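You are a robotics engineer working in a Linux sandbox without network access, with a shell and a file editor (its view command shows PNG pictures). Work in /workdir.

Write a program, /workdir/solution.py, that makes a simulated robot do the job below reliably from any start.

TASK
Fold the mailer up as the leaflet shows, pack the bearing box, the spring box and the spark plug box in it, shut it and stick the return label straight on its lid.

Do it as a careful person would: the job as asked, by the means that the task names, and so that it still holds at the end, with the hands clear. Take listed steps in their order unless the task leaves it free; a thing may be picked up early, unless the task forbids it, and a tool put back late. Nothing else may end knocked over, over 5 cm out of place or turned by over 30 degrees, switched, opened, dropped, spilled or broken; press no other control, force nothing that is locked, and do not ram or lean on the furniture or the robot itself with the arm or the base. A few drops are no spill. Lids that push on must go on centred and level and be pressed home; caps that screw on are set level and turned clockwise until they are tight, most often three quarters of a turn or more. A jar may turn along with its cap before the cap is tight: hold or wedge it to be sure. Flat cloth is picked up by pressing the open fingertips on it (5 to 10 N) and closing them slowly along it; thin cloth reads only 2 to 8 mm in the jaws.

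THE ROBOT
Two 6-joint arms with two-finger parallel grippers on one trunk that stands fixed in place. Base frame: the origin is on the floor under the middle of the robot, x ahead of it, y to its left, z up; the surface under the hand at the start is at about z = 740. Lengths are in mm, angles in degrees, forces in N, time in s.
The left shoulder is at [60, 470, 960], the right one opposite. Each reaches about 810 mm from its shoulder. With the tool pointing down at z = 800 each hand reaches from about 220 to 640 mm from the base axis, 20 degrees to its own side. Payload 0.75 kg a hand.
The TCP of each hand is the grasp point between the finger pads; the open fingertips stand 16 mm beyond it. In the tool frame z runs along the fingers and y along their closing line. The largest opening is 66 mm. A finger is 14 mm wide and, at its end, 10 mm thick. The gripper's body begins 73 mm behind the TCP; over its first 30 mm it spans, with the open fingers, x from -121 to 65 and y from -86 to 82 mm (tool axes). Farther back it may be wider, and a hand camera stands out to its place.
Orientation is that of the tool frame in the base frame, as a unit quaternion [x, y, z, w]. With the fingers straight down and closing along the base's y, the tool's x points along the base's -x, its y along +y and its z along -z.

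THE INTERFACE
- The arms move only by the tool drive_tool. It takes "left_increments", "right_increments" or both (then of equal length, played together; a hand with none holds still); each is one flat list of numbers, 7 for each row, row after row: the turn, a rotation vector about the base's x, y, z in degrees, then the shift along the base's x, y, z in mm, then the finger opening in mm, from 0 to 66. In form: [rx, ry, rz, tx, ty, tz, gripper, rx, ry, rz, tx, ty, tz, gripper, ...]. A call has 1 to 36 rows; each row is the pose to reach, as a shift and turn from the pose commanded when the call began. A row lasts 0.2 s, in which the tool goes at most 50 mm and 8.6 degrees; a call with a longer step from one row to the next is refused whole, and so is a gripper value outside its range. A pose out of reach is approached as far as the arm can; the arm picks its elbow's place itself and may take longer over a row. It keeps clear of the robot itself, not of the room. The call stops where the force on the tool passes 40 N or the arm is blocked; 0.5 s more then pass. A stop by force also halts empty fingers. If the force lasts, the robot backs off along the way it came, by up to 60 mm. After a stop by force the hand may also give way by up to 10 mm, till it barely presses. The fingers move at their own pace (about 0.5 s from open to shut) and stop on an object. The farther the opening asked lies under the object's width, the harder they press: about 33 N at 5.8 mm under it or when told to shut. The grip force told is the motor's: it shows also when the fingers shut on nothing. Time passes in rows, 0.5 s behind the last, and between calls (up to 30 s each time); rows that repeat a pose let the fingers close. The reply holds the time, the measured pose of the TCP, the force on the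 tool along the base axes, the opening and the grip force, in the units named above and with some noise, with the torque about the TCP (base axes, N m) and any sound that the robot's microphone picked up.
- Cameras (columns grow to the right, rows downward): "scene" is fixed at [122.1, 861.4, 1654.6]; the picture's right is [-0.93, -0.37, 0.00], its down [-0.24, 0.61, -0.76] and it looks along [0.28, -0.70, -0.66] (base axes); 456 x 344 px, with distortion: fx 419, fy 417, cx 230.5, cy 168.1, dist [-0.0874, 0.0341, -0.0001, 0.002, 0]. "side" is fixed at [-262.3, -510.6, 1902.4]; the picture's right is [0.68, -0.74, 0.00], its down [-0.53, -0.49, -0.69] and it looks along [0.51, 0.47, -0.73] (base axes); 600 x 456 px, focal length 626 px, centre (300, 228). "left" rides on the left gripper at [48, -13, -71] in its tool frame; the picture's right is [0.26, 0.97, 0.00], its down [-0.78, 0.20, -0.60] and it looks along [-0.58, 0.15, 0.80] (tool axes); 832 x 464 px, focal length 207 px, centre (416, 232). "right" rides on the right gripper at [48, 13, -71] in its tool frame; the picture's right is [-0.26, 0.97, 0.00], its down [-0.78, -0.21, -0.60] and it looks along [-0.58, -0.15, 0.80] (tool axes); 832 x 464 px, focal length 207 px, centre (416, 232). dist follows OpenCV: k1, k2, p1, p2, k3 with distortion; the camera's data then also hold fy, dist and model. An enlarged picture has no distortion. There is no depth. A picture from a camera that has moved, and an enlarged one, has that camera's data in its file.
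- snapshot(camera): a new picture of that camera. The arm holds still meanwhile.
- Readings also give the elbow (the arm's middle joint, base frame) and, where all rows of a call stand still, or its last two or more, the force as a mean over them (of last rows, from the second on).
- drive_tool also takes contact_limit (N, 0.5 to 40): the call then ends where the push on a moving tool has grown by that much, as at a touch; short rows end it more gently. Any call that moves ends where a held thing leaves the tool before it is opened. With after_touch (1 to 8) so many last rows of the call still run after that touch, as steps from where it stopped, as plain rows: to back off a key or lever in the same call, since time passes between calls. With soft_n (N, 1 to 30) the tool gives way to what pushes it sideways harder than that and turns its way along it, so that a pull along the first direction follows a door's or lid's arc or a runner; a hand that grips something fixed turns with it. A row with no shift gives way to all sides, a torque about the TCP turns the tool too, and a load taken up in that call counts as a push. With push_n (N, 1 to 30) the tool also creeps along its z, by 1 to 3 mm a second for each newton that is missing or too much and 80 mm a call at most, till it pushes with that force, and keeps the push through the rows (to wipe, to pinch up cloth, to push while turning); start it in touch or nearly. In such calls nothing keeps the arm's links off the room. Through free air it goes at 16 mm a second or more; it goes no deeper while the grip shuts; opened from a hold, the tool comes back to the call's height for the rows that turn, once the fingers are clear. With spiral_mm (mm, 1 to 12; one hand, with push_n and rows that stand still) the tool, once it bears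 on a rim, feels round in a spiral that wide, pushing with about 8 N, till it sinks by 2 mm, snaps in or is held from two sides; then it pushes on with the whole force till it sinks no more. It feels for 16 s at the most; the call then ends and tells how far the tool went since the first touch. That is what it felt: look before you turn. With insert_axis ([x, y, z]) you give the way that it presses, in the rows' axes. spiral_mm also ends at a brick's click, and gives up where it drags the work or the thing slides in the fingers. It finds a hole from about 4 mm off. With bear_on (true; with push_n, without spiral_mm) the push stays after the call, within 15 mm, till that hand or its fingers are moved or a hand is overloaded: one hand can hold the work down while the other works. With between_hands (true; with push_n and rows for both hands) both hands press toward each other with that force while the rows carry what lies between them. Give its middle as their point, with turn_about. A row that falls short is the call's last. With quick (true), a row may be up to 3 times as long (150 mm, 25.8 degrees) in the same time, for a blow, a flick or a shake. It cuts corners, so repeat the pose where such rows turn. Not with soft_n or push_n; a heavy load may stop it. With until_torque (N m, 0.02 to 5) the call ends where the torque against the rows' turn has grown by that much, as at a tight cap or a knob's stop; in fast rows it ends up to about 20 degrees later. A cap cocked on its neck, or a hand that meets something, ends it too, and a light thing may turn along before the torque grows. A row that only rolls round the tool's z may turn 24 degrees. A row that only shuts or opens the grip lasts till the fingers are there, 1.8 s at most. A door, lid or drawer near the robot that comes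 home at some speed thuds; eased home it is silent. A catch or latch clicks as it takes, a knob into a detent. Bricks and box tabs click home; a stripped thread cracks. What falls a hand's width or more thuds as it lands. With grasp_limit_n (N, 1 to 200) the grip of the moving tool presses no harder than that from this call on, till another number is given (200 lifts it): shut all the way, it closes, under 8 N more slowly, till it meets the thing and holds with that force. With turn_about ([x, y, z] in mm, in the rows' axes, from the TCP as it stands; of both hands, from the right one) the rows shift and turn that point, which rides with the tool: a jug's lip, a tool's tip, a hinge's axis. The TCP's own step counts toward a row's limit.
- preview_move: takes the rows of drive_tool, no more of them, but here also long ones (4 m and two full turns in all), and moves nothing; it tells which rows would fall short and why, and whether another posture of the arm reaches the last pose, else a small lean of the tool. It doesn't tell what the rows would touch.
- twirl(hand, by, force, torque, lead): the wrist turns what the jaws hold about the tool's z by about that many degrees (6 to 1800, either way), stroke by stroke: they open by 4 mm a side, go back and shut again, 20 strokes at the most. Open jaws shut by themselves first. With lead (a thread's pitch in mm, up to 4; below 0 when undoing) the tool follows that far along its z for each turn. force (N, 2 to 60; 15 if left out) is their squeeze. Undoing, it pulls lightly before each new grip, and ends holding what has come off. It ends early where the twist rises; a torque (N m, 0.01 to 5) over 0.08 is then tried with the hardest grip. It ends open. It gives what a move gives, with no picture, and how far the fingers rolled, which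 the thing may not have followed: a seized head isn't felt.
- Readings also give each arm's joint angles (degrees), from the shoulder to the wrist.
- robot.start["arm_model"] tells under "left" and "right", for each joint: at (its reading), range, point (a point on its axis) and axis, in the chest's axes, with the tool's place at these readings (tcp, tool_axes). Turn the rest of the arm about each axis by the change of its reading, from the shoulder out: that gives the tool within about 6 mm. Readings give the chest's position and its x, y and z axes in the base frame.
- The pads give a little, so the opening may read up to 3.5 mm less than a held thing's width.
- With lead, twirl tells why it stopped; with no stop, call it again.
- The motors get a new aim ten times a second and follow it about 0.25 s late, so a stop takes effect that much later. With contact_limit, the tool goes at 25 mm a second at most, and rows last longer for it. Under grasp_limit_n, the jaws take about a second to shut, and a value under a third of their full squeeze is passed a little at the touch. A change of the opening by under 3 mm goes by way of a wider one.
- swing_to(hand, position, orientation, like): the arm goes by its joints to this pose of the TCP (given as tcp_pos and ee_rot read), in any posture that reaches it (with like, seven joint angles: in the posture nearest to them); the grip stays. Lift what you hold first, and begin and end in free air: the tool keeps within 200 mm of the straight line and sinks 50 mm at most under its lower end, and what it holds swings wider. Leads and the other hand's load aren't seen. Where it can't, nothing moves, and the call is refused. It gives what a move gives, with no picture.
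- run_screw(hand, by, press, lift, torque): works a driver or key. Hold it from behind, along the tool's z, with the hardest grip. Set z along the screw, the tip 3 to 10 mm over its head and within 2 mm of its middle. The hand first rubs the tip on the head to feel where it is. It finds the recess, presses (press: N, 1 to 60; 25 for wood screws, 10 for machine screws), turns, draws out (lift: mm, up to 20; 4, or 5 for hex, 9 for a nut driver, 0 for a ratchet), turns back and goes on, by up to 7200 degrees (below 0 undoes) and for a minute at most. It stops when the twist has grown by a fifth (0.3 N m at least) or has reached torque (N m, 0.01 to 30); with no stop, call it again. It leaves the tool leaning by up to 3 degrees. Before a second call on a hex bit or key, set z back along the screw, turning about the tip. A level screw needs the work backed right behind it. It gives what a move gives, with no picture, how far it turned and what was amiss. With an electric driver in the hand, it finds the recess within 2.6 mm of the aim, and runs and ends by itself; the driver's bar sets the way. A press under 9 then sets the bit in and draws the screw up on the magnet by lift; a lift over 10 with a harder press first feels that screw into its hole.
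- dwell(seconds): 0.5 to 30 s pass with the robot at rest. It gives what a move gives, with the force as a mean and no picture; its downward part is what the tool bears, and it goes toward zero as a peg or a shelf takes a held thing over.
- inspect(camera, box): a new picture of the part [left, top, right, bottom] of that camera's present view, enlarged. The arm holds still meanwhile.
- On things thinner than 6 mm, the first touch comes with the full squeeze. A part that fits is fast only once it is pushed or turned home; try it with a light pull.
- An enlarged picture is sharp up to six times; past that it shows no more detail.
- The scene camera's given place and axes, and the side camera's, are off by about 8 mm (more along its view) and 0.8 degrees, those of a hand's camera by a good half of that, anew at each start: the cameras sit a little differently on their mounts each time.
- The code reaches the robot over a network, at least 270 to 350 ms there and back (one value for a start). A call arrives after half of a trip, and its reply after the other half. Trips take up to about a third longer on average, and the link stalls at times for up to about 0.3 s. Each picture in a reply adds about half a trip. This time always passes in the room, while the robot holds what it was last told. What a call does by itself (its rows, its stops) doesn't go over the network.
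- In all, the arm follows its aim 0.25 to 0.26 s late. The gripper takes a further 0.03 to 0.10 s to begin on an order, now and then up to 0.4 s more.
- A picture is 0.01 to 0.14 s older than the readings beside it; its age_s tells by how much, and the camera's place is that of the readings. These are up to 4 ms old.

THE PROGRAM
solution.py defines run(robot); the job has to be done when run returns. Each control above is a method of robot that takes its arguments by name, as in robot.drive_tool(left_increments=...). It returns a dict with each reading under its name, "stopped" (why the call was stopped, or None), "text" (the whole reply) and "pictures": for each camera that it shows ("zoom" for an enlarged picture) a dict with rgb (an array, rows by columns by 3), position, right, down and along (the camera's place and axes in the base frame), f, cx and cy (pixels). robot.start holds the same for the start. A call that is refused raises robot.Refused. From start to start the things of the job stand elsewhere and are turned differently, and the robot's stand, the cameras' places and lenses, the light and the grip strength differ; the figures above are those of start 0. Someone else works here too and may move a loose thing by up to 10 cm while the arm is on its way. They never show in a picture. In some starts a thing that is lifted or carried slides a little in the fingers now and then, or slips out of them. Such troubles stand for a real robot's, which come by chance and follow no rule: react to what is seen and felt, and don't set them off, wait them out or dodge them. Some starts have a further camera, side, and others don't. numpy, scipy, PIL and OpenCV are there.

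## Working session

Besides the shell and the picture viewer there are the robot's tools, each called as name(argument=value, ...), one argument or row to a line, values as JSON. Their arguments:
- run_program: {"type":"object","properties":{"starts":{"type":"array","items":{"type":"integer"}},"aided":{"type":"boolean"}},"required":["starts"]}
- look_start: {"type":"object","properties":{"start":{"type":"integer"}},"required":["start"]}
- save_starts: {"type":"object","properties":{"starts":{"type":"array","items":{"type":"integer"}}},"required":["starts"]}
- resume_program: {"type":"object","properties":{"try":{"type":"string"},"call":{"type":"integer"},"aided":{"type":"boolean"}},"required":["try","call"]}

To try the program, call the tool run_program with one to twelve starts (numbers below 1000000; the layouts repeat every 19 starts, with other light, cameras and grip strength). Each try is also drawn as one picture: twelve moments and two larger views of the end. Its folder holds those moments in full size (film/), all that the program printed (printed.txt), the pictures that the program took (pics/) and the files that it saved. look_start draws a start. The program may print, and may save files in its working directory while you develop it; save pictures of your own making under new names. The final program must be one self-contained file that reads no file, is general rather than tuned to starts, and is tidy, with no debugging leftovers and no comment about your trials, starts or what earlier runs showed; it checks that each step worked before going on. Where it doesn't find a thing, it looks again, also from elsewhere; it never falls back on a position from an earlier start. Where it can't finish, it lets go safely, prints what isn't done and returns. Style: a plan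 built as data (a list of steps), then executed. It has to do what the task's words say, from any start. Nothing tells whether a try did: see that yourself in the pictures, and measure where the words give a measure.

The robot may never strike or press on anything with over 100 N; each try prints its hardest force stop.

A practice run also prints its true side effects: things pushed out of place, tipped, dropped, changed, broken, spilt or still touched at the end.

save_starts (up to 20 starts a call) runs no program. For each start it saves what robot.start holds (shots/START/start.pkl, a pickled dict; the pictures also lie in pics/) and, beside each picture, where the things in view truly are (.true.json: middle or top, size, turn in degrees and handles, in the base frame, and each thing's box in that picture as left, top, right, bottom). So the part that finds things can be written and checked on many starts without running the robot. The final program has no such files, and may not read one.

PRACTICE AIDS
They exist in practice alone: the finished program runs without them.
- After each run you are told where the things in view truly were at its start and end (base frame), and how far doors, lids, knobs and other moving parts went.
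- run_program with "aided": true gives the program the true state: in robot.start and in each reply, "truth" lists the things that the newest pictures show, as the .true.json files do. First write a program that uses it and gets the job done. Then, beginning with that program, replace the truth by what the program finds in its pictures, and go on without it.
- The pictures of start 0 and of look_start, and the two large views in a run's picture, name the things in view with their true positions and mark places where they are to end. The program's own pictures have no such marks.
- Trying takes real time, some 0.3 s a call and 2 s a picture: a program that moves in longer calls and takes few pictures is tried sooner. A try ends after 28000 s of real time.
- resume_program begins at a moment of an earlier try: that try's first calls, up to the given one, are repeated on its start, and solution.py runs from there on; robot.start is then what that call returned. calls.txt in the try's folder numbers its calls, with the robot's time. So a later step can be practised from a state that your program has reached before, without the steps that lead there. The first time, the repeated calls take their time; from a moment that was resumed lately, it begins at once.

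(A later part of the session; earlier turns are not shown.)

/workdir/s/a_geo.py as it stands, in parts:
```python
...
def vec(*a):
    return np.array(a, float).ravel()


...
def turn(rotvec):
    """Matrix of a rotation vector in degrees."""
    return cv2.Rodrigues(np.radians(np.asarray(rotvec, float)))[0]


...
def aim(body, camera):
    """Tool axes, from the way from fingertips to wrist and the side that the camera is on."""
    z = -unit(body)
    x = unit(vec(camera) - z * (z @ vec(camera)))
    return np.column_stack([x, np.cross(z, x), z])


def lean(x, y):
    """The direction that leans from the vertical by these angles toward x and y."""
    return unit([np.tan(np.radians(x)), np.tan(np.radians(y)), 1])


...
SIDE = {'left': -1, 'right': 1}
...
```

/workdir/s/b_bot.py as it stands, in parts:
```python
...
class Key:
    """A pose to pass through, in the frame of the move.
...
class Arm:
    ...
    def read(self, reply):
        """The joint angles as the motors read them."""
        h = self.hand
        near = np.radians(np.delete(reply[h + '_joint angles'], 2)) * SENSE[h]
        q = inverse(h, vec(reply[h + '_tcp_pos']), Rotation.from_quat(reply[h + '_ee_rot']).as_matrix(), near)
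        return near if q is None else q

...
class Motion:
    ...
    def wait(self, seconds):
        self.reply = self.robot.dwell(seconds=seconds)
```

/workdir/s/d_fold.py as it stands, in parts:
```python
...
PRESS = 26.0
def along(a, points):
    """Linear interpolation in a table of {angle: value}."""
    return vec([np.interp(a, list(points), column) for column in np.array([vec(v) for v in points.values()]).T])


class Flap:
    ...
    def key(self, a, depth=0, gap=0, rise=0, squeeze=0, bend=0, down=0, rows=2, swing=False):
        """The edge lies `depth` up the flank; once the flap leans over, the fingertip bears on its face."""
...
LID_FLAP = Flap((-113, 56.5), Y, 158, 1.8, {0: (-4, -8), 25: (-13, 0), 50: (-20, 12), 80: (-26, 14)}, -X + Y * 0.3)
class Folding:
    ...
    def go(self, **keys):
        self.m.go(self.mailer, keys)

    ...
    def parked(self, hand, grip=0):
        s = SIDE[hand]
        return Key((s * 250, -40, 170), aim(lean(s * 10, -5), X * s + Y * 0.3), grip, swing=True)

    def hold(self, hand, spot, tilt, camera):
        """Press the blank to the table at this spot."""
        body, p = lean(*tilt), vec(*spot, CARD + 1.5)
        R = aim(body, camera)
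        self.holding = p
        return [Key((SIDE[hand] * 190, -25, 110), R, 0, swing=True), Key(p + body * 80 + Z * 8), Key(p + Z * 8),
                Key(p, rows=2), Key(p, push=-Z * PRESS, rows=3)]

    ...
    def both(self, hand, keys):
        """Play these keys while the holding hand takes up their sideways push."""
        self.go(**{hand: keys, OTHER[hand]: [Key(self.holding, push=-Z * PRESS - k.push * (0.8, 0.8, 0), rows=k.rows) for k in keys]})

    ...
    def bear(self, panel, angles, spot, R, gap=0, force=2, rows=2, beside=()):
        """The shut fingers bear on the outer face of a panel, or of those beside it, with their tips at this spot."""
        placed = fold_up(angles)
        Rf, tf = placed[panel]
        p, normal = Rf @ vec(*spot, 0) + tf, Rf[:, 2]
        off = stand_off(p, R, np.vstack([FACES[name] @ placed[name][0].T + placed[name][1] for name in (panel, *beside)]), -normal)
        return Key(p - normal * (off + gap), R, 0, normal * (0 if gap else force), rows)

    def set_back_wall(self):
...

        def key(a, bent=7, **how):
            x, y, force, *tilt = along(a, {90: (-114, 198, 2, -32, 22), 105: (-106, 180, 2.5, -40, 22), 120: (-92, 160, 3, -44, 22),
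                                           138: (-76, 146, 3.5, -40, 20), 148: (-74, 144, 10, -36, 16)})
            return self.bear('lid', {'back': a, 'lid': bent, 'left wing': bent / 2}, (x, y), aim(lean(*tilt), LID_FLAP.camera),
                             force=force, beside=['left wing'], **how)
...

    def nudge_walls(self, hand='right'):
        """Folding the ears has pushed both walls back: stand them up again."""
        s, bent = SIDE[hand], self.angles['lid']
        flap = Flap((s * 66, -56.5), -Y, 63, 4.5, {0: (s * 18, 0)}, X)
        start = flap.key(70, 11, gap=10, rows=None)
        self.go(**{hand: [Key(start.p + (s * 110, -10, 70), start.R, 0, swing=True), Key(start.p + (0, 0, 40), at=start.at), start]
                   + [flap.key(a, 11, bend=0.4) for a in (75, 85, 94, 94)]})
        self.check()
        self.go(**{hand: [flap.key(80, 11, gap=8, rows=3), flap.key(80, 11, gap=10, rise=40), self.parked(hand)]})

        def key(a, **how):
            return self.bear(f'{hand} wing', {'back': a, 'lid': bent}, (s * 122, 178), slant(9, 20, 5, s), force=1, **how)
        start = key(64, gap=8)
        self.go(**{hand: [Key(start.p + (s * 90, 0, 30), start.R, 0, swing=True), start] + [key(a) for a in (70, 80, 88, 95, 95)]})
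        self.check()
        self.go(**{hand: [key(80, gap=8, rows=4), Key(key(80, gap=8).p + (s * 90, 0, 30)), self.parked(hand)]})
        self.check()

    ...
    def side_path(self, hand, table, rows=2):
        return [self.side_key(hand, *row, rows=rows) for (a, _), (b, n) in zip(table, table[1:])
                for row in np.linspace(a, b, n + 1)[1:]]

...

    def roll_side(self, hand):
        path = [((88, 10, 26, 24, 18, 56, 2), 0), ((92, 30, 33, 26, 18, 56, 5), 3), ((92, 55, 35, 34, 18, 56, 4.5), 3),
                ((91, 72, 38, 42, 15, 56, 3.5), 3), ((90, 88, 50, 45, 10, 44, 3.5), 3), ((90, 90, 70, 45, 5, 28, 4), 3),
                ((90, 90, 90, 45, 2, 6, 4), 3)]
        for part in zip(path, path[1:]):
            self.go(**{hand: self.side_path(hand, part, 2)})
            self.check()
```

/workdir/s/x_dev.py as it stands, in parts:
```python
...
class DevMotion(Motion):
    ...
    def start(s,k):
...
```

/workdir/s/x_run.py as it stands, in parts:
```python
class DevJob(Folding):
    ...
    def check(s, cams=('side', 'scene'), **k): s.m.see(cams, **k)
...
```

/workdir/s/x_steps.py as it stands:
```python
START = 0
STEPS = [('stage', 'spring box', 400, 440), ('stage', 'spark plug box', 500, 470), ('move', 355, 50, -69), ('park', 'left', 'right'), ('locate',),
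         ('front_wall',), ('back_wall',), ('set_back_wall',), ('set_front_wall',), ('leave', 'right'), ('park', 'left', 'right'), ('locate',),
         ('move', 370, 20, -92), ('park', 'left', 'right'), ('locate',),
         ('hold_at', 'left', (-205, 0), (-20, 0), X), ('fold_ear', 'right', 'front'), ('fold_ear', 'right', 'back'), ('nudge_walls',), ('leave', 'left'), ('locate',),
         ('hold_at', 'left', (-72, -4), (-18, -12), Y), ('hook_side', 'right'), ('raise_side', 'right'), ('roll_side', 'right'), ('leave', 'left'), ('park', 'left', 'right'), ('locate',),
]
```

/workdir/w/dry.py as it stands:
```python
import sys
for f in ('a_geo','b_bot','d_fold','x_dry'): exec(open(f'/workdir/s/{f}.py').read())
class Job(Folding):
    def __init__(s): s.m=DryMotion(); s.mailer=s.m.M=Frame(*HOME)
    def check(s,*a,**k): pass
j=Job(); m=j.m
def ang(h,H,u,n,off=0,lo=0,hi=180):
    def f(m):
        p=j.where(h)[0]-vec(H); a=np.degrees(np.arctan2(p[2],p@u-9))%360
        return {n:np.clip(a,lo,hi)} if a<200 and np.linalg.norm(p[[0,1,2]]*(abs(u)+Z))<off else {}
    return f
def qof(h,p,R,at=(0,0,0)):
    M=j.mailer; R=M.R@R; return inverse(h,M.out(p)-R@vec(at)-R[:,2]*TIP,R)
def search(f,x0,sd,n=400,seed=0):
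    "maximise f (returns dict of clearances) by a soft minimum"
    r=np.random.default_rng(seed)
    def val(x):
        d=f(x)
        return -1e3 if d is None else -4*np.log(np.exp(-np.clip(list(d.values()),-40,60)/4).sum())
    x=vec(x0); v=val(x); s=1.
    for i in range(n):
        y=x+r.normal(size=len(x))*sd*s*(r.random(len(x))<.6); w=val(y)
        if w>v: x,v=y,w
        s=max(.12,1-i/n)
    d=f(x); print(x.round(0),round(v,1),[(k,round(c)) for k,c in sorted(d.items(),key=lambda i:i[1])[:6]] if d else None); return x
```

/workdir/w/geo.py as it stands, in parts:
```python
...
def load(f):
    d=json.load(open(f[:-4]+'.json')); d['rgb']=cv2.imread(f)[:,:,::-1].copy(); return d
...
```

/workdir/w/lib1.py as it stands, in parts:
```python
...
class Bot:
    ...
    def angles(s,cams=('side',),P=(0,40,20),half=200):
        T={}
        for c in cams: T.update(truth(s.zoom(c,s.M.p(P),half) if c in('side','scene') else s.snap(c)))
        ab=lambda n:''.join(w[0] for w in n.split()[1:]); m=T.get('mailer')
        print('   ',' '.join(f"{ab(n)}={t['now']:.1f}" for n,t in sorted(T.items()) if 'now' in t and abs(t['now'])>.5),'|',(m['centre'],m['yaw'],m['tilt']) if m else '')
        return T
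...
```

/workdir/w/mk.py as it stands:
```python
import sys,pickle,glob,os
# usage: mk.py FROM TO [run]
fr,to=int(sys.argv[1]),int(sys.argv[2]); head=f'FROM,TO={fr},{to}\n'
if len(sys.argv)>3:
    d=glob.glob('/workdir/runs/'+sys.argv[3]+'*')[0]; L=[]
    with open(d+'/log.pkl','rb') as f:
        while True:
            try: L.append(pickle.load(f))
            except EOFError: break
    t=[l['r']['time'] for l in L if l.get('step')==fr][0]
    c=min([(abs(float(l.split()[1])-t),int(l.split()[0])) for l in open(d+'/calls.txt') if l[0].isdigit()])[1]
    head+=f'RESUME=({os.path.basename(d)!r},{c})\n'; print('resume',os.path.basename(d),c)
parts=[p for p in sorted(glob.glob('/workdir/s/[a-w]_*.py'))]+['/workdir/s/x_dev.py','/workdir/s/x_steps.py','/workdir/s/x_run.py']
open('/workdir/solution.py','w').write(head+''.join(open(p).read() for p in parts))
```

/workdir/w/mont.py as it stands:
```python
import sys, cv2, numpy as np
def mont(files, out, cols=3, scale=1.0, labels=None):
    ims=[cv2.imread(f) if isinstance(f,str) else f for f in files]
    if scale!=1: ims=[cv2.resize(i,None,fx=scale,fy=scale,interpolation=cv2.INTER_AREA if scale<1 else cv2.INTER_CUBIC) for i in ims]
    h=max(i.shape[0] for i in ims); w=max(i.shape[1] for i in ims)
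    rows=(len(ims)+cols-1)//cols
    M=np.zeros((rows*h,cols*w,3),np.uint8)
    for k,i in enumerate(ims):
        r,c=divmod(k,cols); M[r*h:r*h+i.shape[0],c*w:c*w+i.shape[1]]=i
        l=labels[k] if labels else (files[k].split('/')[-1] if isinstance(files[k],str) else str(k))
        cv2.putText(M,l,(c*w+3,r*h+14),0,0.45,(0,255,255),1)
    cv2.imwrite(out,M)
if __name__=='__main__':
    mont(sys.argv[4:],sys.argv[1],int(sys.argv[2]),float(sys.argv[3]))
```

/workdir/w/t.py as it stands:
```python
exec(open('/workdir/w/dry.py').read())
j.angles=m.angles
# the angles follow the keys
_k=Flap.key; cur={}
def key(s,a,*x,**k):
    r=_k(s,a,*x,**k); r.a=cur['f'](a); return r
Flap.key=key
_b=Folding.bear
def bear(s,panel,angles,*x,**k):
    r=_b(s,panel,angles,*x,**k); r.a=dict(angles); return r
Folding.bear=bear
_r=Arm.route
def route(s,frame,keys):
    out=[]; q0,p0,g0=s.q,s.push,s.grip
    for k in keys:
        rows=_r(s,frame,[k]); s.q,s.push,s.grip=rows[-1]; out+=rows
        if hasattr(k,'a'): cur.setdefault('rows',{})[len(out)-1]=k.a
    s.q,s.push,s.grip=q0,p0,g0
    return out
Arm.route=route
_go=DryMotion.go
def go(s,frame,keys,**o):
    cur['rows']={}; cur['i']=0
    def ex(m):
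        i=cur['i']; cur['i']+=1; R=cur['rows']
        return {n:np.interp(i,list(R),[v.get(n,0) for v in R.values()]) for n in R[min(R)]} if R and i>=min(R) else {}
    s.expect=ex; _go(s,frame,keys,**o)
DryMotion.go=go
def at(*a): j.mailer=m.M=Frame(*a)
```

```bash
cd /workdir && ls runs/048_start0/pics/*.png | tr '\n' ' '; python3 w/mont.py w/a.png 3 0.85 $(ls runs/048_start0/pics/*.png | sed -n '7,16p;19,20p')
```

```text
runs/048_start0/pics/134_zoom.png runs/048_start0/pics/135_zoom.png runs/048_start0/pics/142_zoom.png runs/048_start0/pics/143_zoom.png runs/048_start0/pics/145_zoom.png runs/048_start0/pics/146_zoom.png runs/048_start0/pics/148_zoom.png runs/048_start0/pics/149_zoom.png runs/048_start0/pics/151_zoom.png runs/048_start0/pics/152_zoom.png runs/048_start0/pics/154_zoom.png runs/048_start0/pics/155_zoom.png runs/048_start0/pics/158_zoom.png runs/048_start0/pics/159_zoom.png runs/048_start0/pics/161_zoom.png runs/048_start0/pics/162_zoom.png runs/048_start0/pics/164_zoom.png runs/048_start0/pics/165_zoom.png runs/048_start0/pics/167_zoom.png runs/048_start0/pics/168_zoom.png runs/048_start0/pics/170_zoom.png runs/048_start0/pics/171_zoom.png 
```

View /workdir/w/a.png

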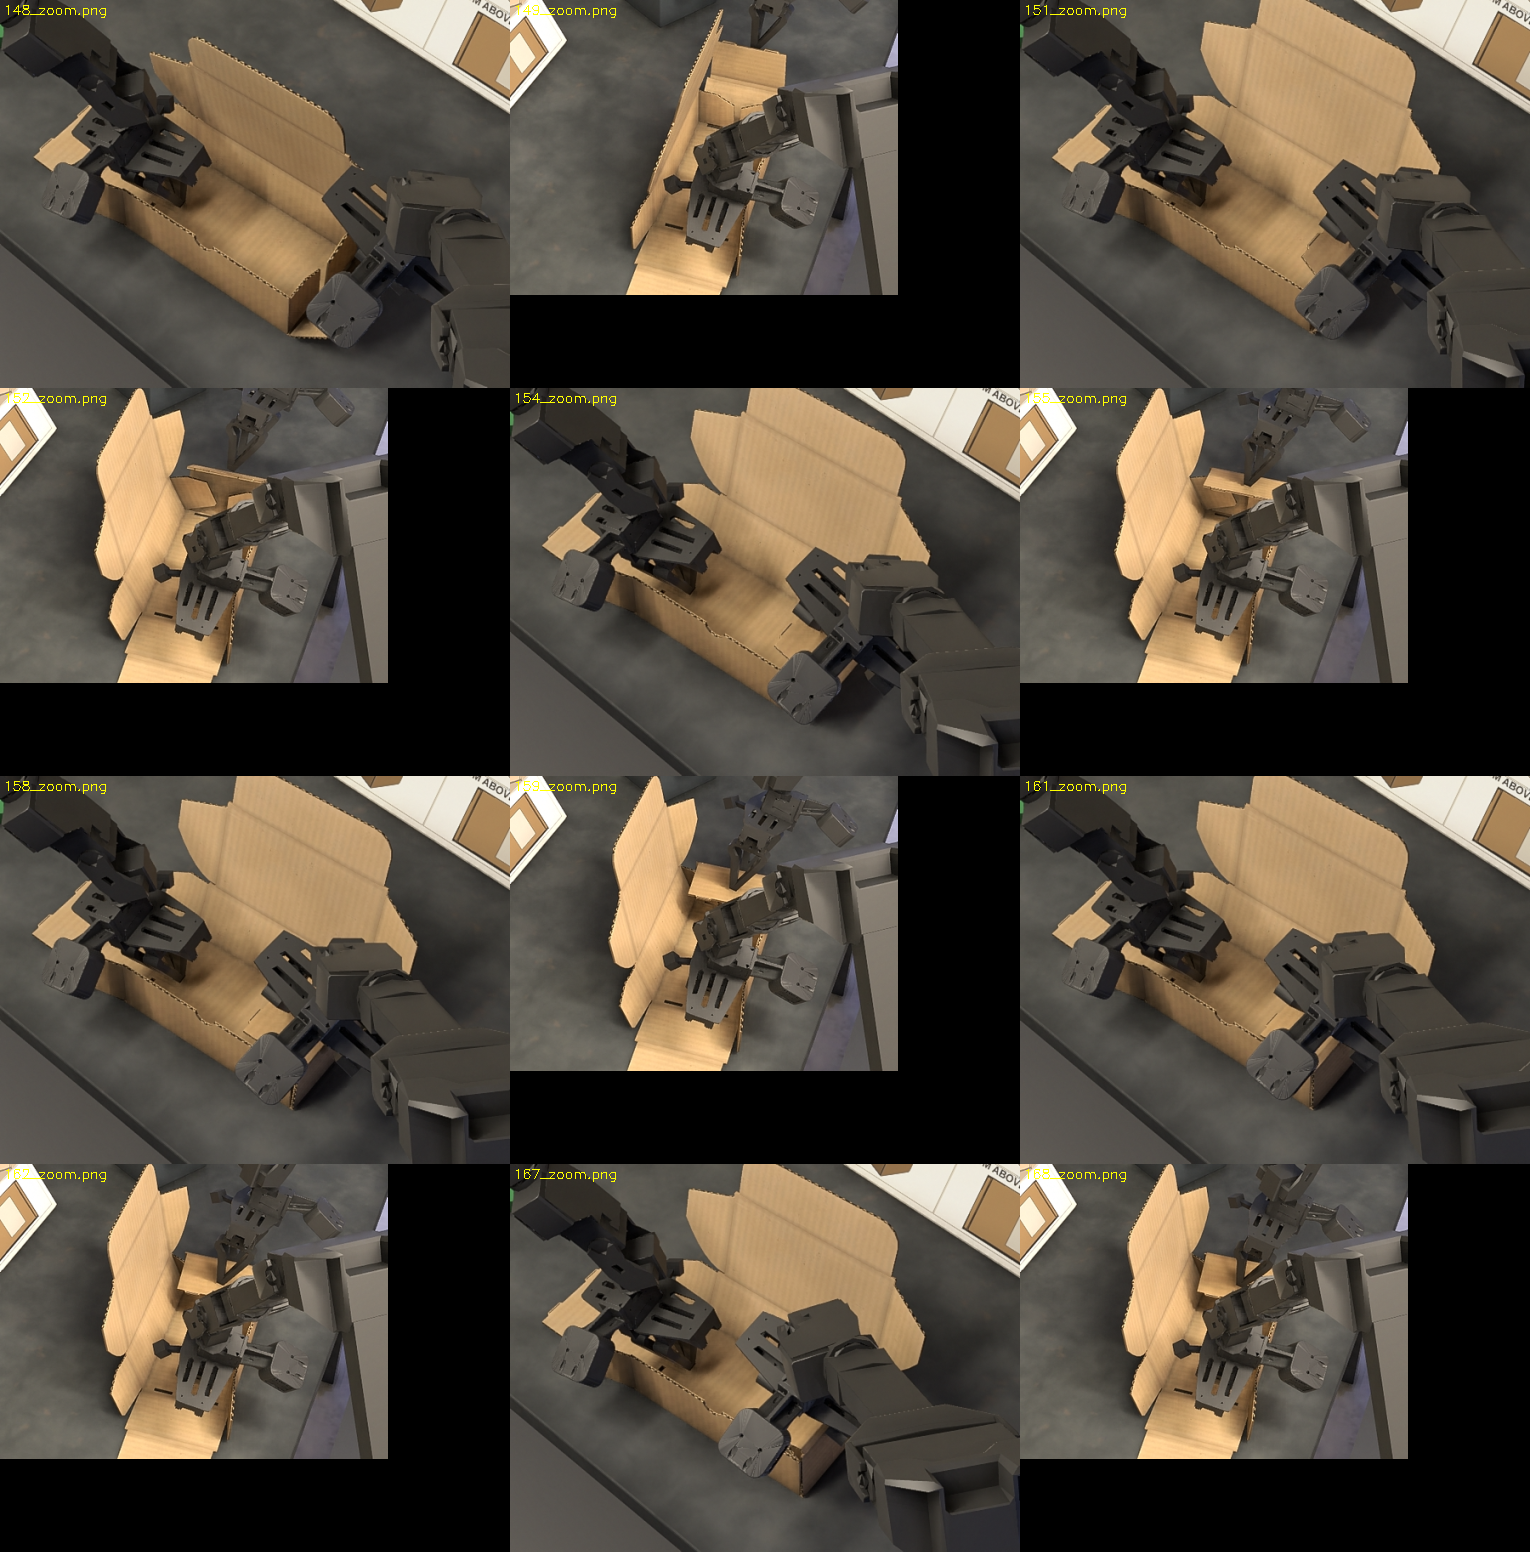

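```bash
cd /workdir && python3 - <<'E'
s=open('s/d_fold.py').read()
a=s.index("        def key(a, bent=7, **how):\n            x, y, force, *tilt"); b=s.index("    def nudge_walls(self")
s=s[:a]+'''        def key(a, bend=1, **how):
            x, y, bent, force, *tilt = along(a, {90: (-114, 198, 8, 2, -32, 22), 105: (-104, 176, 7, 2.5, -40, 24),
                                                 120: (-88, 148, 5, 3, -44, 26), 134: (-72, 112, 0, 5, -38, 24),
                                                 140: (-70, 109, 0, 5.5, -34, 20), 144: (-70, 109, 0, 10, -33, 19)})
            return self.bear('back', {'back': a, 'lid': bent * bend}, (x, y), aim(lean(*tilt), LID_FLAP.camera),
                             force=force, beside=['lid', 'left wing'], **how)
        self.go(left=[Key(start.p + (-30, 10, 40), start.R, 0, swing=True), start])
        self.both('left', [LID_FLAP.key(a, 13, squeeze=np.interp(a, (35, 75), (1, 0)), bend=(a - rest) / (85 - rest))
                           for a in np.linspace(rest, 85, 7)] + [key(a) for a in (92, 100, 107, 114, 120, 125, 130, 134, 140, 144)])
        self.check()
        self.m.wait(15)
        end = key(82, 0, gap=12)
        self.go(left=[key(a, 0, gap=1, rows=1) for a in np.linspace(142, 88, 11)] + [end, Key(end.p + (-90, 0, 30)), self.parked('left')])
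        self.check()

'''+s[b:]
open('s/d_fold.py','w').write(s)
E
cat > w/t3.py <<'E'
exec(open('/workdir/w/t.py').read())
at(364,31,-72)
m.angles.update(front=50,back=31,lid=2)
m.limit=-99; j.go(left=[j.parked('left')],right=j.hold('right', (0, -1), (11, -9), Y)); m.limit=16
m.wait=lambda t:None
cur['f']=lambda a:{'back':a-3,'lid':5,'left wing':0}
j.set_back_wall()
E
python3 w/t3.py; python3 w/mk.py 7 25 046
```

```text
#1 n61 
#2 n20 l.fing/tuck=3@19 l.fing/lwing=4@19 l.fing/lid=8@19
#3 n34 l.fing/lwing=-5@2 l.fing/lid=-0@24 l.fing/back=-0@31 l.fing/tuck=4@0 l.fing/lback ear=9@29
#4 n30 l.fing/lwing=1@10 l.fing/back=1@0 l.fing/lid=1@4 l.fing/lback ear=10@1
resume 046_start0 41
```

resume_program(
  try="046_start0",
  call=41,
  aided=true,
)

```text
start 0: the program ran to its end; ended at 410 s after 93 calls; force stops 0; side effects: return box is still touched; return box right side is still touched; return box right inner is still touched; picture: runs/049_start0/film.png
truly, at the start (base frame, mm): mailer middle [374.0, -22.0, 741.0], turned -84.0 degrees; bearing box middle [595.0, 392.0, 749.0], turned -48.0 degrees; mailer inside top [378.0, -21.0, 743.0], turned -84.0 degrees; spring box middle [424.0, 280.0, 749.0], turned 48.0 degrees; spark plug box middle [605.0, 232.0, 751.0], turned 101.0 degrees; return label middle [554.0, -312.0, 815.0], turned -120.0 degrees; mailer front wall middle [287.0, -30.0, 741.0], turned to 0.0 degrees (shut 90.0, open 0.0); mailer right outer wall middle [388.0, -156.0, 741.0], turned to -0.0 degrees (shut 90.0, open 0.0); mailer right front ear middle [300.0, -155.0, 741.0], turned to -0.0 degrees (shut 90.0, open 0.0); mailer right wall top middle [391.0, -191.0, 741.0], turned to 0.0 degrees (shut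 90.0, open 0.0); mailer back wall middle [462.0, -13.0, 741.0], turned to -0.0 degrees (shut 90.0, open 0.0); mailer right back ear middle [473.0, -138.0, 741.0], turned to 0.0 degrees (shut 90.0, open 0.0); mailer right inner wall middle [394.0, -225.0, 741.0], turned to 0.0 degrees (shut 90.0, open 0.0); mailer left front ear middle [276.0, 94.0, 741.0], turned to -0.0 degrees (shut 90.0, open 0.0); mailer left outer wall middle [361.0, 113.0, 741.0], turned to -0.0 degrees (shut 90.0, open 0.0); mailer left back ear middle [448.0, 111.0, 741.0], turned to 0.0 degrees (shut 90.0, open 0.0)
truly, at the end (base frame, mm): mailer middle [378.0, 23.0, 741.0], turned -86.0 degrees; bearing box middle [595.0, 392.0, 749.0], turned -48.0 degrees; mailer inside top [382.0, 23.0, 743.0], turned -86.0 degrees; spring box middle [408.0, 439.0, 749.0], turned 47.0 degrees; spark plug box middle [505.0, 467.0, 751.0], turned 100.0 degrees; return label middle [554.0, -312.0, 815.0], turned -120.0 degrees; mailer right inner wall middle [384.0, -65.0, 775.0], turned to 67.4 degrees (shut 90.0, open 0.0); mailer right outer wall middle [385.0, -81.0, 773.0], turned to 89.1 degrees (shut 90.0, open 0.0); mailer right front ear middle [352.0, -80.0, 772.0], turned to 89.4 degrees (shut 90.0, open 0.0); mailer right wall top middle [385.0, -78.0, 804.0], turned to 94.8 degrees (shut 90.0, open 0.0); mailer right back ear middle [418.0, -75.0, 773.0], turned to 89.4 degrees (shut 90.0, open 0.0); mailer left outer wall middle [368.0, 157.0, 742.0], turned to 0.1 degrees (shut 90.0, open 0.0); mailer left front ear middle [306.0, 142.0, 771.0], turned to -11.8 degrees (shut 90.0, open 0.0); mailer left back ear middle [432.0, 151.0, 771.0], turned to -11.7 degrees (shut 90.0, open 0.0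); mailer front wall middle [320.0, 18.0, 773.0], turned to 88.0 degrees (shut 90.0, open 0.0); mailer left wall top middle [366.0, 192.0, 742.0], turned to -0.4 degrees (shut 90.0, open 0.0)
truly, parts that move: mailer front wall turns from 90 (shut) to 0 (open) degrees: 0 at the start, 0 to 147.5 on the way, 88 at the end; mailer right outer wall turns from 90 (shut) to 0 (open) degrees: -0 at the start, -0 to 89.6 on the way, 89.1 at the end; mailer right front ear turns from 90 (shut) to 0 (open) degrees: -0 at the start, -26.5 to 154.7 on the way, 89.4 at the end; mailer right wall top turns from 90 (shut) to 0 (open) degrees: 0 at the start, -0.3 to 98.3 on the way, 94.8 at the end; mailer back wall turns from 90 (shut) to 0 (open) degrees: -0 at the start, -0 to 147.2 on the way, 87.2 at the end; mailer right back ear turns from 90 (shut) to 0 (open) degrees: 0 at the start, -26.4 to 154.2 on the way, 89.4 at the end; mailer right inner wall turns from 90 (shut) to 0 (open) degrees: 0 at the start, 0 to 67.4 on the way, 67.4 at the end; mailer left front ear turns from 90 (shut) to 0 (open) degrees: -0 at the start, -26.5 to -0 on the way, -11.8 at the end
(-205, 0) (-20, 0) [1. 0. 0.]
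t252 l[-204,1,4] e[1,1,-1] r[249,-39,171] e[-1,1,1]
== 16 fold_ear right front
t263 r[67,-32,19] e[0,-2,-1]
    rfe=154 front=84 rbe=-12 lbe=-12 lfe=-12 | ([378.0, 23.0, 742.0], -86.0, 0) 
t283 r[186,-20,52] e[0,1,-1]
    rfe=93 lbe=-12 lfe=-12 rbe=-12 | ([378.0, 23.0, 742.0], -86.0, 0) 
== 17 fold_ear right back
t300 r[75,37,21] e[2,2,1]
    rbe=153 rfe=93 back=76 lbe=-12 | ([377.0, 23.0, 744.0], -86.0, 1) 
t320 r[185,32,57] e[-2,0,1]
    rbe=92 lbe=-12 lfe=-12 | ([377.0, 23.0, 742.0], -86.0, 0) 
== 18 nudge_walls
t329 r[63,-65,55] e[1,0,1]
    rfe=93 front=92 lfe=-12 lbe=-12 rbe=92 | ([377.0, 23.0, 742.0], -86.0, 0) 
t334 r[250,-38,169] e[0,2,-1]
t340 r[121,59,125] e[-1,1,1]
    rw=2 lbe=-12 lfe=-12 rbe=92 rfe=93 | ([377.0, 23.0, 742.0], -86.0, 0) 
t347 r[250,-38,170] e[0,2,0]
    lbe=-12 lfe=-12 rw=2 rfe=93 | ([377.0, 23.0, 742.0], -86.0, 0) 
== 19 leave left
t351 l[-190,-23,110] e[0,2,0]
== 20 locate
    lfe=-12 lbe=-12 rw=2 | ([377.0, 22.0, 741.0], -86.0, 0) [370.2  22.9 -86.3]
== 21 hold_at left (-72, -4) (-18, -12) [0. 1. 0.]
t365 l[-72,-4,4] e[0,0,-1] r[250,-40,170] e[0,0,0]
== 22 hook_side right
t370 r[247,-2,0] e[0,0,-1]
t376 r[249,-1,28] e[0,1,1] l[-72,-4,4] e[0,0,-1]
    ri=9 lfe=-12 lbe=-12 rt=6 front=88 back=87 | ([377.0, 22.0, 741.0], -86.0, 0) 
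== 23 raise_side right
t381 r[227,-2,32] e[0,-2,-2]
    ri=23 lfe=-12 rt=17 lbe=-12 front=88 back=87 | ([378.0, 23.0, 741.0], -86.0, 0) 
t385 r[162,-2,99] e[1,0,1]
    lfe=-12 lbe=-12 front=88 ro=43 back=87 rfe=93 rbe=92 ri=26 rt=22 | ([378.0, 23.0, 741.0], -86.0, 0) 
t390 r[126,-3,82] e[-2,-1,1] g56
    ri=29 rt=56 ro=61 lfe=-12 rfe=93 rbe=92 lbe=-12 front=88 | ([378.0, 23.0, 741.0], -86.0, 0) 
== 24 roll_side right
t393 r[108,-3,69] e[0,-1,-2] g56
    rt=68 ri=28 ro=69 rfe=93 rbe=92 lfe=-12 lbe=-12 front=88 | ([378.0, 23.0, 741.0], -86.0, 0) 
t396 r[88,-3,56] e[0,-1,-3] g56
    rt=74 ri=28 ro=85 rfe=92 rbe=92 lfe=-12 lbe=-12 front=88 | ([378.0, 23.0, 741.0], -86.0, 0) 
t399 r[85,-2,42] e[2,0,-4] g56
    rt=89 ri=27 ro=90 rfe=92 rbe=92 lfe=-12 lbe=-12 front=88 | ([378.0, 23.0, 741.0], -86.0, 0) 
t402 r[88,0,27] e[2,2,-1] g44
    ro=89 ri=44 rt=98 rfe=89 rbe=89 lfe=-12 lbe=-12 front=88 | ([378.0, 23.0, 741.0], -86.0, 0) 
t405 r[94,0,22] e[0,2,1] g28
    ro=89 ri=63 rfe=89 rt=98 rbe=89 lfe=-12 lbe=-12 front=88 | ([378.0, 23.0, 741.0], -86.0, 0) 
t409 r[92,-1,23] e[-6,1,4] g22
    ri=67 ro=89 rfe=89 rt=95 rbe=89 lfe=-12 lbe=-12 front=88 | ([378.0, 23.0, 741.0], -86.0, 0)
```

```bash
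cd /workdir
python3 - <<'E'
s=open('s/d_fold.py').read()
a=s.index("    def roll_side(self")
s=s[:a]+'''    def roll_side(self, hand):
        s = SIDE[hand]
        path = [((88, 10, 26, 24, 18, 56, 2), 0), ((92, 30, 33, 26, 18, 56, 5), 3), ((92, 55, 35, 34, 18, 56, 4.5), 3),
                ((91, 72, 38, 42, 12, 56, 3.5), 3), ((90, 85, 53, 45, 4, 44, 3.5), 3), ((90, 85, 72, 45, -2, 30, 4), 3)]
        self.go(**{hand: self.side_path(hand, path)})
        self.check()

        def key(tilt, grip, rows=3):
            return Key((s * 100, -2, 36), turn(Y * s * tilt) @ aim(lean(0, -12), Y), grip, rows=rows, at=(0, 0, -14))
        for keys in ([key(3, 15), key(8, 0)], [key(-2, 0)], [key(9, 0)], [key(-2, 0)], [key(0, 9), key(0, 13), key(0, 40)]):
            self.go(**{hand: keys})
            self.check()
'''
open('s/d_fold.py','w').write(s)
E
python3 w/mk.py 22 25 049
```

```text
resume 049_start0 103
```

resume_program(
  try="049_start0",
  call=103,
  aided=true,
)

```text
start 0: the program crashed; ended at 369 s after 3 calls; force stops 0; side effects: return box is still touched; picture: runs/050_start0/film.png
truly, at the start (base frame, mm): mailer middle [374.0, -22.0, 741.0], turned -84.0 degrees; bearing box middle [595.0, 392.0, 749.0], turned -48.0 degrees; mailer inside top [378.0, -21.0, 743.0], turned -84.0 degrees; spring box middle [424.0, 280.0, 749.0], turned 48.0 degrees; spark plug box middle [605.0, 232.0, 751.0], turned 101.0 degrees; return label middle [554.0, -312.0, 815.0], turned -120.0 degrees; mailer front wall middle [287.0, -30.0, 741.0], turned to 0.0 degrees (shut 90.0, open 0.0); mailer right outer wall middle [388.0, -156.0, 741.0], turned to -0.0 degrees (shut 90.0, open 0.0); mailer right front ear middle [300.0, -155.0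, 741.0], turned to -0.0 degrees (shut 90.0, open 0.0); mailer right wall top middle [391.0, -191.0, 741.0], turned to 0.0 degrees (shut 90.0, open 0.0); mailer back wall middle [462.0, -13.0, 741.0], turned to -0.0 degrees (shut 90.0, open 0.0); mailer right back ear middle [473.0, -138.0, 741.0], turned to 0.0 degrees (shut 90.0, open 0.0); mailer right inner wall middle [394.0, -225.0, 741.0], turned to 0.0 degrees (shut 90.0, open 0.0); mailer left front ear middle [276.0, 94.0, 741.0], turned to -0.0 degrees (shut 90.0, open 0.0); mailer left outer wall middle [361.0, 113.0, 741.0], turned to -0.0 degrees (shut 90.0, open 0.0); mailer left back ear middle [448.0, 111.0, 741.0], turned to 0.0 degrees (shut 90.0, open 0.0)
truly, at the end (base frame, mm): mailer middle [378.0, 21.0, 741.0], turned -86.0 degrees; bearing box middle [595.0, 392.0, 749.0], turned -48.0 degrees; spring box middle [408.0, 439.0, 749.0], turned 47.0 degrees; spark plug box middle [505.0, 467.0, 751.0], turned 100.0 degrees; return label middle [554.0, -312.0, 815.0], turned -120.0 degrees; mailer right inner wall middle [392.0, -182.0, 742.0], turned to 0.1 degrees (shut 90.0, open 0.0); mailer left outer wall middle [368.0, 156.0, 742.0], turned to 0.1 degrees (shut 90.0, open 0.0); mailer left front ear middle [307.0, 141.0, 771.0], turned to -12.6 degrees (shut 90.0, open 0.0); mailer right wall top middle [389.0, -148.0, 742.0], turned to -0.1 degrees (shut 90.0, open 0.0); mailer left back ear middle [432.0, 150.0, 771.0], turned to -11.6 degrees (shut 90.0, open 0.0); mailer front wall middle [320.0, 17.0, 773.0], turned to 88.4 degrees (shut 90.0, open 0.0); mailer left wall top middle [366.0, 191.0, 742.0], turned to -0.3 degrees (shut 90.0, open 0.0); mailer back wall middle [436.0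, 25.0, 773.0], turned to 87.2 degrees (shut 90.0, open 0.0); mailer right outer wall middle [387.0, -113.0, 742.0], turned to 0.0 degrees (shut 90.0, open 0.0); mailer left inner wall middle [364.0, 225.0, 742.0], turned to 0.3 degrees (shut 90.0, open 0.0); mailer left lid wing middle [431.0, 140.0, 860.0], turned to 1.2 degrees (shut 90.0, open 0.0)
truly, parts that move: mailer front wall turns from 90 (shut) to 0 (open) degrees: 0 at the start, 0 to 147.9 on the way, 88.4 at the end; mailer right outer wall turns from 90 (shut) to 0 (open) degrees: -0 at the start, -0 to 0.2 on the way, 0 at the end; mailer right front ear turns from 90 (shut) to 0 (open) degrees: -0 at the start, -27.8 to 155 on the way, 92.8 at the end; mailer right wall top turns from 90 (shut) to 0 (open) degrees: 0 at the start, -0.1 to 0 on the way, -0.1 at the end; mailer back wall turns from 90 (shut) to 0 (open) degrees: -0 at the start, -0 to 147.1 on the way, 87.2 at the end; mailer right back ear turns from 90 (shut) to 0 (open) degrees: 0 at the start, -26.3 to 154.4 on the way, 92.4 at the end; mailer right inner wall turns from 90 (shut) to 0 (open) degrees: 0 at the start, 0 to 0.1 on the way, 0.1 at the end; mailer left front ear turns from 90 (shut) to 0 (open) degrees: -0 at the start, -27.8 to -0 on the way, -12.6 at the end
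    lfe=-13 lbe=-12 front=88 back=87 rfe=93 | ([378.0, 21.0, 741.0], -86.0, 0) [374.   21.9 -86.1]
== 22 hook_side right
t368 r[246,-2,0] e[-1,0,-1]
Traceback (most recent call last):
  File "solution.py", line 755, in run
    try: getattr(j, name)(*args)
         ~~~~~~~~~~~~~~~~^^^^^^^
  File "solution.py", line 629, in hook_side
    self.nick(hand, Flap((s * 169.7, -2), s * X, 63.3, 2.5, {0: (-s * 9, 0), 52: (-s * 7, 0)}, Y), 4, 52)
    ~~~~~~~~~^^^^^^^^^^^^^^^^^^^^^^^^^^^^^^^^^^^^^^^^^^^^^^^^^^^^^^^^^^^^^^^^^^^^^^^^^^^^^^^^^^^^^^^^^^^^
  File "solution.py", line 515, in nick
    self.both(hand, [flap.key(0, squeeze=squeeze / 2, down=3, rows=3), flap.key(0, squeeze=squeeze, down=2, rows=2),
    ~~~~~~~~~^^^^^^^^^^^^^^^^^^^^^^^^^^^^^^^^^^^^^^^^^^^^^^^^^^^^^^^^^^^^^^^^^^^^^^^^^^^^^^^^^^^^^^^^^^^^^^^^^^^^^^^
  File "solution.py", line 491, in both
    self.go(**{hand: keys, OTHER[hand]: [Key(self.holding, push=-Z * PRESS - k.push * (0.8, 0.8, 0), rows=k.rows) for k in keys]})
                                             ^^^^^^^^^^^^
AttributeError: 'DevJob' object has no attribute 'holding'
```

```bash
cd /workdir && python3 - <<'E'
s=open('s/d_fold.py').read()
s=s.replace("        self.holding = p\n","").replace("Key(self.holding, push=-Z * PRESS","Key(push=-Z * PRESS")
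open('s/d_fold.py','w').write(s)
E
python3 w/mk.py 22 25 049
```

```text
resume 049_start0 103
```

resume_program(
  try="049_start0",
  call=103,
  aided=true,
)

```text
start 0: the program ran to its end; ended at 414 s after 33 calls; force stops 0; side effects: return box is still touched; picture: runs/051_start0/film.png
truly, at the start (base frame, mm): mailer middle [374.0, -22.0, 741.0], turned -84.0 degrees; bearing box middle [595.0, 392.0, 749.0], turned -48.0 degrees; mailer inside top [378.0, -21.0, 743.0], turned -84.0 degrees; spring box middle [424.0, 280.0, 749.0], turned 48.0 degrees; spark plug box middle [605.0, 232.0, 751.0], turned 101.0 degrees; return label middle [554.0, -312.0, 815.0], turned -120.0 degrees; mailer front wall middle [287.0, -30.0, 741.0], turned to 0.0 degrees (shut 90.0, open 0.0); mailer right outer wall middle [388.0, -156.0, 741.0], turned to -0.0 degrees (shut 90.0, open 0.0); mailer right front ear middle [300.0, -155.0, 741.0], turned to -0.0 degrees (shut 90.0, open 0.0); mailer right wall top middle [391.0, -191.0, 741.0], turned to 0.0 degrees (shut 90.0, open 0.0); mailer back wall middle [462.0, -13.0, 741.0], turned to -0.0 degrees (shut 90.0, open 0.0); mailer right back ear middle [473.0, -138.0, 741.0], turned to 0.0 degrees (shut 90.0, open 0.0); mailer right inner wall middle [394.0, -225.0, 741.0], turned to 0.0 degrees (shut 90.0, open 0.0); mailer left front ear middle [276.0, 94.0, 741.0], turned to -0.0 degrees (shut 90.0, open 0.0); mailer left outer wall middle [361.0, 113.0, 741.0], turned to -0.0 degrees (shut 90.0, open 0.0); mailer left back ear middle [448.0, 111.0, 741.0], turned to 0.0 degrees (shut 90.0, open 0.0)
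truly, at the end (base frame, mm): mailer middle [379.0, 22.0, 741.0], turned -86.0 degrees; bearing box middle [595.0, 392.0, 749.0], turned -48.0 degrees; mailer inside top [383.0, 22.0, 743.0], turned -86.0 degrees; spring box middle [408.0, 439.0, 749.0], turned 47.0 degrees; spark plug box middle [505.0, 467.0, 751.0], turned 100.0 degrees; return label middle [554.0, -312.0, 815.0], turned -120.0 degrees; mailer right outer wall middle [387.0, -81.0, 773.0], turned to 89.8 degrees (shut 90.0, open 0.0); mailer right inner wall middle [386.0, -74.0, 775.0], turned to 105.4 degrees (shut 90.0, open 0.0); mailer right wall top middle [386.0, -78.0, 806.0], turned to 73.7 degrees (shut 90.0, open 0.0); mailer right front ear middle [354.0, -80.0, 772.0], turned to 89.5 degrees (shut 90.0, open 0.0); mailer right back ear middle [419.0, -75.0, 773.0], turned to 89.5 degrees (shut 90.0, open 0.0); mailer left outer wall middle [368.0, 156.0, 742.0], turned to 0.1 degrees (shut 90.0, open 0.0); mailer left front ear middle [306.0, 141.0, 771.0], turned to -12.6 degrees (shut 90.0, open 0.0); mailer left back ear middle [432.0, 151.0, 771.0], turned to -11.6 degrees (shut 90.0, open 0.0); mailer front wall middle [321.0, 17.0, 773.0], turned to 88.1 degrees (shut 90.0, open 0.0); mailer left wall top middle [366.0, 191.0, 742.0], turned to -0.3 degrees (shut 90.0, open 0.0)
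truly, parts that move: mailer front wall turns from 90 (shut) to 0 (open) degrees: 0 at the start, 0 to 88.4 on the way, 88.1 at the end; mailer right outer wall turns from 90 (shut) to 0 (open) degrees: -0 at the start, -0 to 90.4 on the way, 89.8 at the end; mailer right front ear turns from 90 (shut) to 0 (open) degrees: -0 at the start, -0 to 92.8 on the way, 89.5 at the end; mailer right wall top turns from 90 (shut) to 0 (open) degrees: 0 at the start, -0.1 to 97.9 on the way, 73.7 at the end; mailer back wall turns from 90 (shut) to 0 (open) degrees: -0 at the start, -0 to 87.2 on the way, 87.2 at the end; mailer right back ear turns from 90 (shut) to 0 (open) degrees: 0 at the start, 0 to 92.4 on the way, 89.5 at the end; mailer right inner wall turns from 90 (shut) to 0 (open) degrees: 0 at the start, 0 to 114.7 on the way, 105.4 at the end; mailer left front ear turns from 90 (shut) to 0 (open) degrees: -0 at the start, -12.6 to -0 on the way, -12.6 at the end
    lfe=-13 lbe=-12 front=88 back=87 rfe=93 | ([378.0, 21.0, 741.0], -86.0, 0) [374.   21.9 -86.1]
== 22 hook_side right
t368 r[247,-2,0] e[0,0,-1]
t374 r[248,-1,27] e[-1,1,1] l[-73,-8,4] e[0,0,-1]
    ri=8 lfe=-13 lbe=-12 rt=7 front=88 back=87 | ([378.0, 21.0, 741.0], -86.0, 0) 
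== 23 raise_side right
t379 r[226,-2,32] e[0,-2,-2]
    ri=20 lfe=-13 rt=19 lbe=-12 front=88 back=87 | ([378.0, 22.0, 741.0], -86.0, 0) 
t384 r[162,-2,99] e[1,0,0]
    ri=22 rt=24 lfe=-13 lbe=-12 front=88 ro=43 back=87 | ([378.0, 22.0, 741.0], -86.0, 0) 
t388 r[125,-3,82] e[-3,-1,1] g56
    ri=22 rt=59 ro=63 lfe=-13 rfe=93 rbe=92 lbe=-12 front=88 | ([378.0, 22.0, 741.0], -86.0, 0) 
== 24 roll_side right
t397 r[95,0,24] e[2,2,-1] g31
    ri=63 ro=89 rt=98 rfe=89 rbe=89 lfe=-13 lbe=-12 front=88 | ([378.0, 22.0, 741.0], -86.0, 0) 
t400 r[96,0,27] e[-2,-1,4] g13
    ri=108 ro=90 rt=66 rfe=90 rbe=90 lfe=-13 lbe=-12 front=88 | ([378.0, 22.0, 741.0], -86.0, 0) 
t403 r[99,1,25] e[-2,0,3] g9
    ri=109 ro=90 rt=72 rfe=90 rbe=90 lfe=-13 lbe=-12 front=88 | ([379.0, 22.0, 741.0], -86.0, 0) 
t406 r[95,1,26] e[-3,0,4] g14
    ri=115 ro=90 rt=58 rfe=90 rbe=90 lfe=-13 lbe=-12 front=88 | ([379.0, 22.0, 741.0], -86.0, 0) 
t409 r[98,0,26] e[-2,-1,3] g9
    ri=108 ro=90 rt=72 rfe=90 rbe=90 lfe=-13 lbe=-12 front=88 | ([378.0, 22.0, 742.0], -86.0, 0) 
t413 r[100,1,23] e[0,0,1] g40
    ro=90 ri=106 rt=74 rfe=90 rbe=90 lfe=-13 lbe=-12 front=88 | ([379.0, 22.0, 741.0], -86.0, 0)
```

```bash
cd /workdir && python3 - <<'E'
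import pickle
L=[]
with open('runs/051_start0/log.pkl','rb') as f:
    while True:
        try: L.append(pickle.load(f))
        except EOFError: break
seen=set()
for l in L:
    t=l['r']['text']
    if t in seen or l['r']['time']<396: continue
    seen.add(t)
    print([x for x in t.split('\n') if not x.startswith(('left_','chest','right_joint','right_elbow','right_ee','right_tcp'))], [k for k in l['r'] if not k.startswith(('left','right','chest'))])
E
tail -25 runs/051_start0/calls.txt | cut -c1-200;  python3 w/mont.py w/a.png 2 1 $(ls runs/051_start0/pics/*.png | tail -2)
```

```text
['time: 396.8', 'right_force: [-3.2, -3.6, 2.6]', 'right_wrist_torque: [0.12, -0.02, 0.03]', 'right_opening: 30.6', 'right_finger_force: 1.0', "right joints allow a turn about the tool's z of: [290.0, -50.0]"] ['stopped', 'text', 'time', 'truth']
['2.67 times; it has an f, cx and cy of its own'] ['stopped', 'text', 'time', 'truth', '2.67 times; it has an f, cx and cy of its own']
['2.64 times; it has an f, cx and cy of its own'] ['stopped', 'text', 'time', 'truth', '2.67 times; it has an f, cx and cy of its own', '2.64 times; it has an f, cx and cy of its own']
['time: 399.8', 'right_force: [3.8, 7.8, 0.6]', 'right_wrist_torque: [-1.57, 0.19, -0.23]', 'right_opening: 12.9', 'right_finger_force: 32.6', "right joints allow a turn about the tool's z of: [300.0, -50.0]"] ['stopped', 'text', 'time', 'truth']
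['time: 402.8', 'right_force: [-7.1, -10.8, 5.3]', 'right_wrist_torque: [1.22, 0.16, 0.31]', 'right_opening: 8.8', 'right_finger_force: 31.4', "right joints allow a turn about the tool's z of: [290.0, -50.0]"] ['stopped', 'text', 'time', 'truth']
['time: 406.1', 'right_force: [5.1, 10.8, -2.5]', 'right_wrist_torque: [-1.39, 0.34, -0.14]', 'right_opening: 14.0', 'right_finger_force: 33.1', "right joints allow a turn about the tool's z of: [300.0, -50.0]"] ['stopped', 'text', 'time', 'truth']
['time: 409.0', 'right_force: [-7.5, -10.4, 4.7]', 'right_wrist_torque: [1.31, 0.32, 0.41]', 'right_opening: 9.0', 'right_finger_force: 32.7', "right joints allow a turn about the tool's z of: [290.0, -50.0]"] ['stopped', 'text', 'time', 'truth']
['time: 412.8', 'right_force: [4.2, 5.6, -2.8]', 'right_mean force: [4.43, 6.86, -3.36]', 'right_wrist_torque: [-0.13, 0.08, -0.01]', 'right_opening: 40.1', 'right_finger_force: 0.1', "right joints allow a turn about the tool's z of: [290.0, -50.0]"] ['stopped', 'text', 'time', 'truth']
112 380.2 s inspect
113 384.0 s drive_tool
114 384.4 s inspect
115 384.8 s inspect
116 388.4 s drive_tool
117 388.7 s inspect
118 389.2 s inspect
119 396.8 s drive_tool
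120 397.1 s inspect
121 397.6 s inspect
122 399.8 s drive_tool
123 400.2 s inspect
124 400.7 s inspect
125 402.8 s drive_tool
126 403.1 s inspect
127 403.7 s inspect
128 406.1 s drive_tool
129 406.4 s inspect
130 406.9 s inspect
131 409.0 s drive_tool
132 409.4 s inspect
133 409.8 s inspect
134 412.8 s drive_tool
135 413.2 s inspect
136 413.7 s inspect
```

View /workdir/w/a.png

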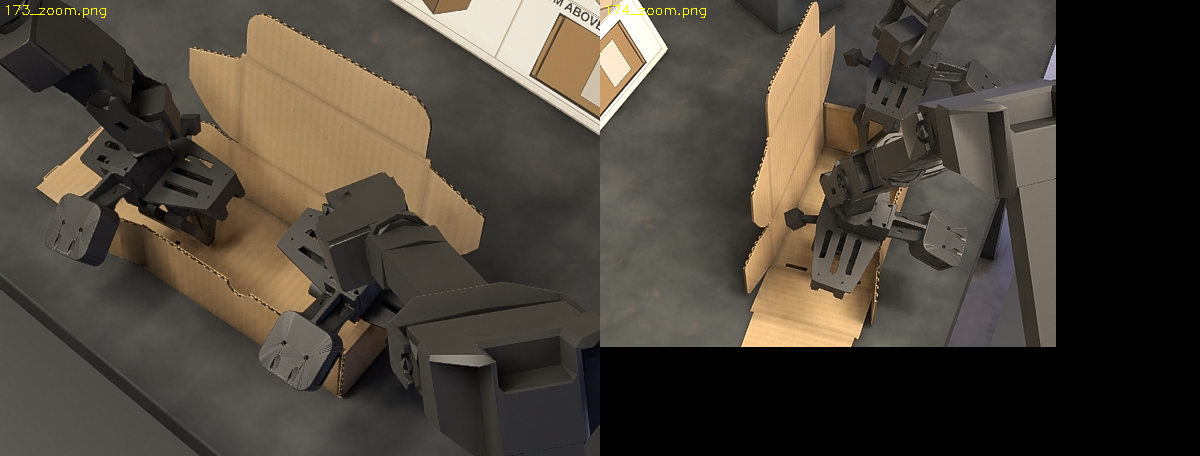

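```bash
cd /workdir && cat >> s/d_fold.py <<'E'

    def seat_side(self, hand):
        """Press on the fold till the tabs are home."""
        s = SIDE[hand]
        p, R = vec(s * 99, -2, 67.5), aim(lean(0, -12), Y)
        self.go(**{hand: [Key(p + (s, 0, 22), R), Key(p + Z * 15, grip=0, rows=4), Key(p + Z * 3, rows=3), Key(p, push=-Z * 12, rows=3)]})
        self.check()
        self.go(**{hand: [Key(p, push=-Z * 28, rows=4)]})
        self.check()
        self.m.wait(10)
        self.check()
        self.go(**{hand: [Key(p + Z * 2, rows=3), Key(p + Z * 40)]})
        self.check()
E
sed -i "s/('roll_side', 'right'), /('roll_side', 'right'), ('seat_side', 'right'), /" s/x_steps.py
python3 - <<'E'
s=open('/workdir/s/d_fold.py').read()
s=s.replace("for keys in ([key(3, 15), key(8, 0)], [key(-2, 0)], [key(9, 0)], [key(-2, 0)], [key(0, 9), key(0, 13), key(0, 40)]):","for keys in ([key(2, 15), key(5, 0)], [key(-2, 0)], [key(-8, 0)], [key(-3, 9), key(0, 13), key(0, 30)]):")
open('/workdir/s/d_fold.py','w').write(s)
E
python3 w/mk.py 22 29 049
```

```text
resume 049_start0 103
```

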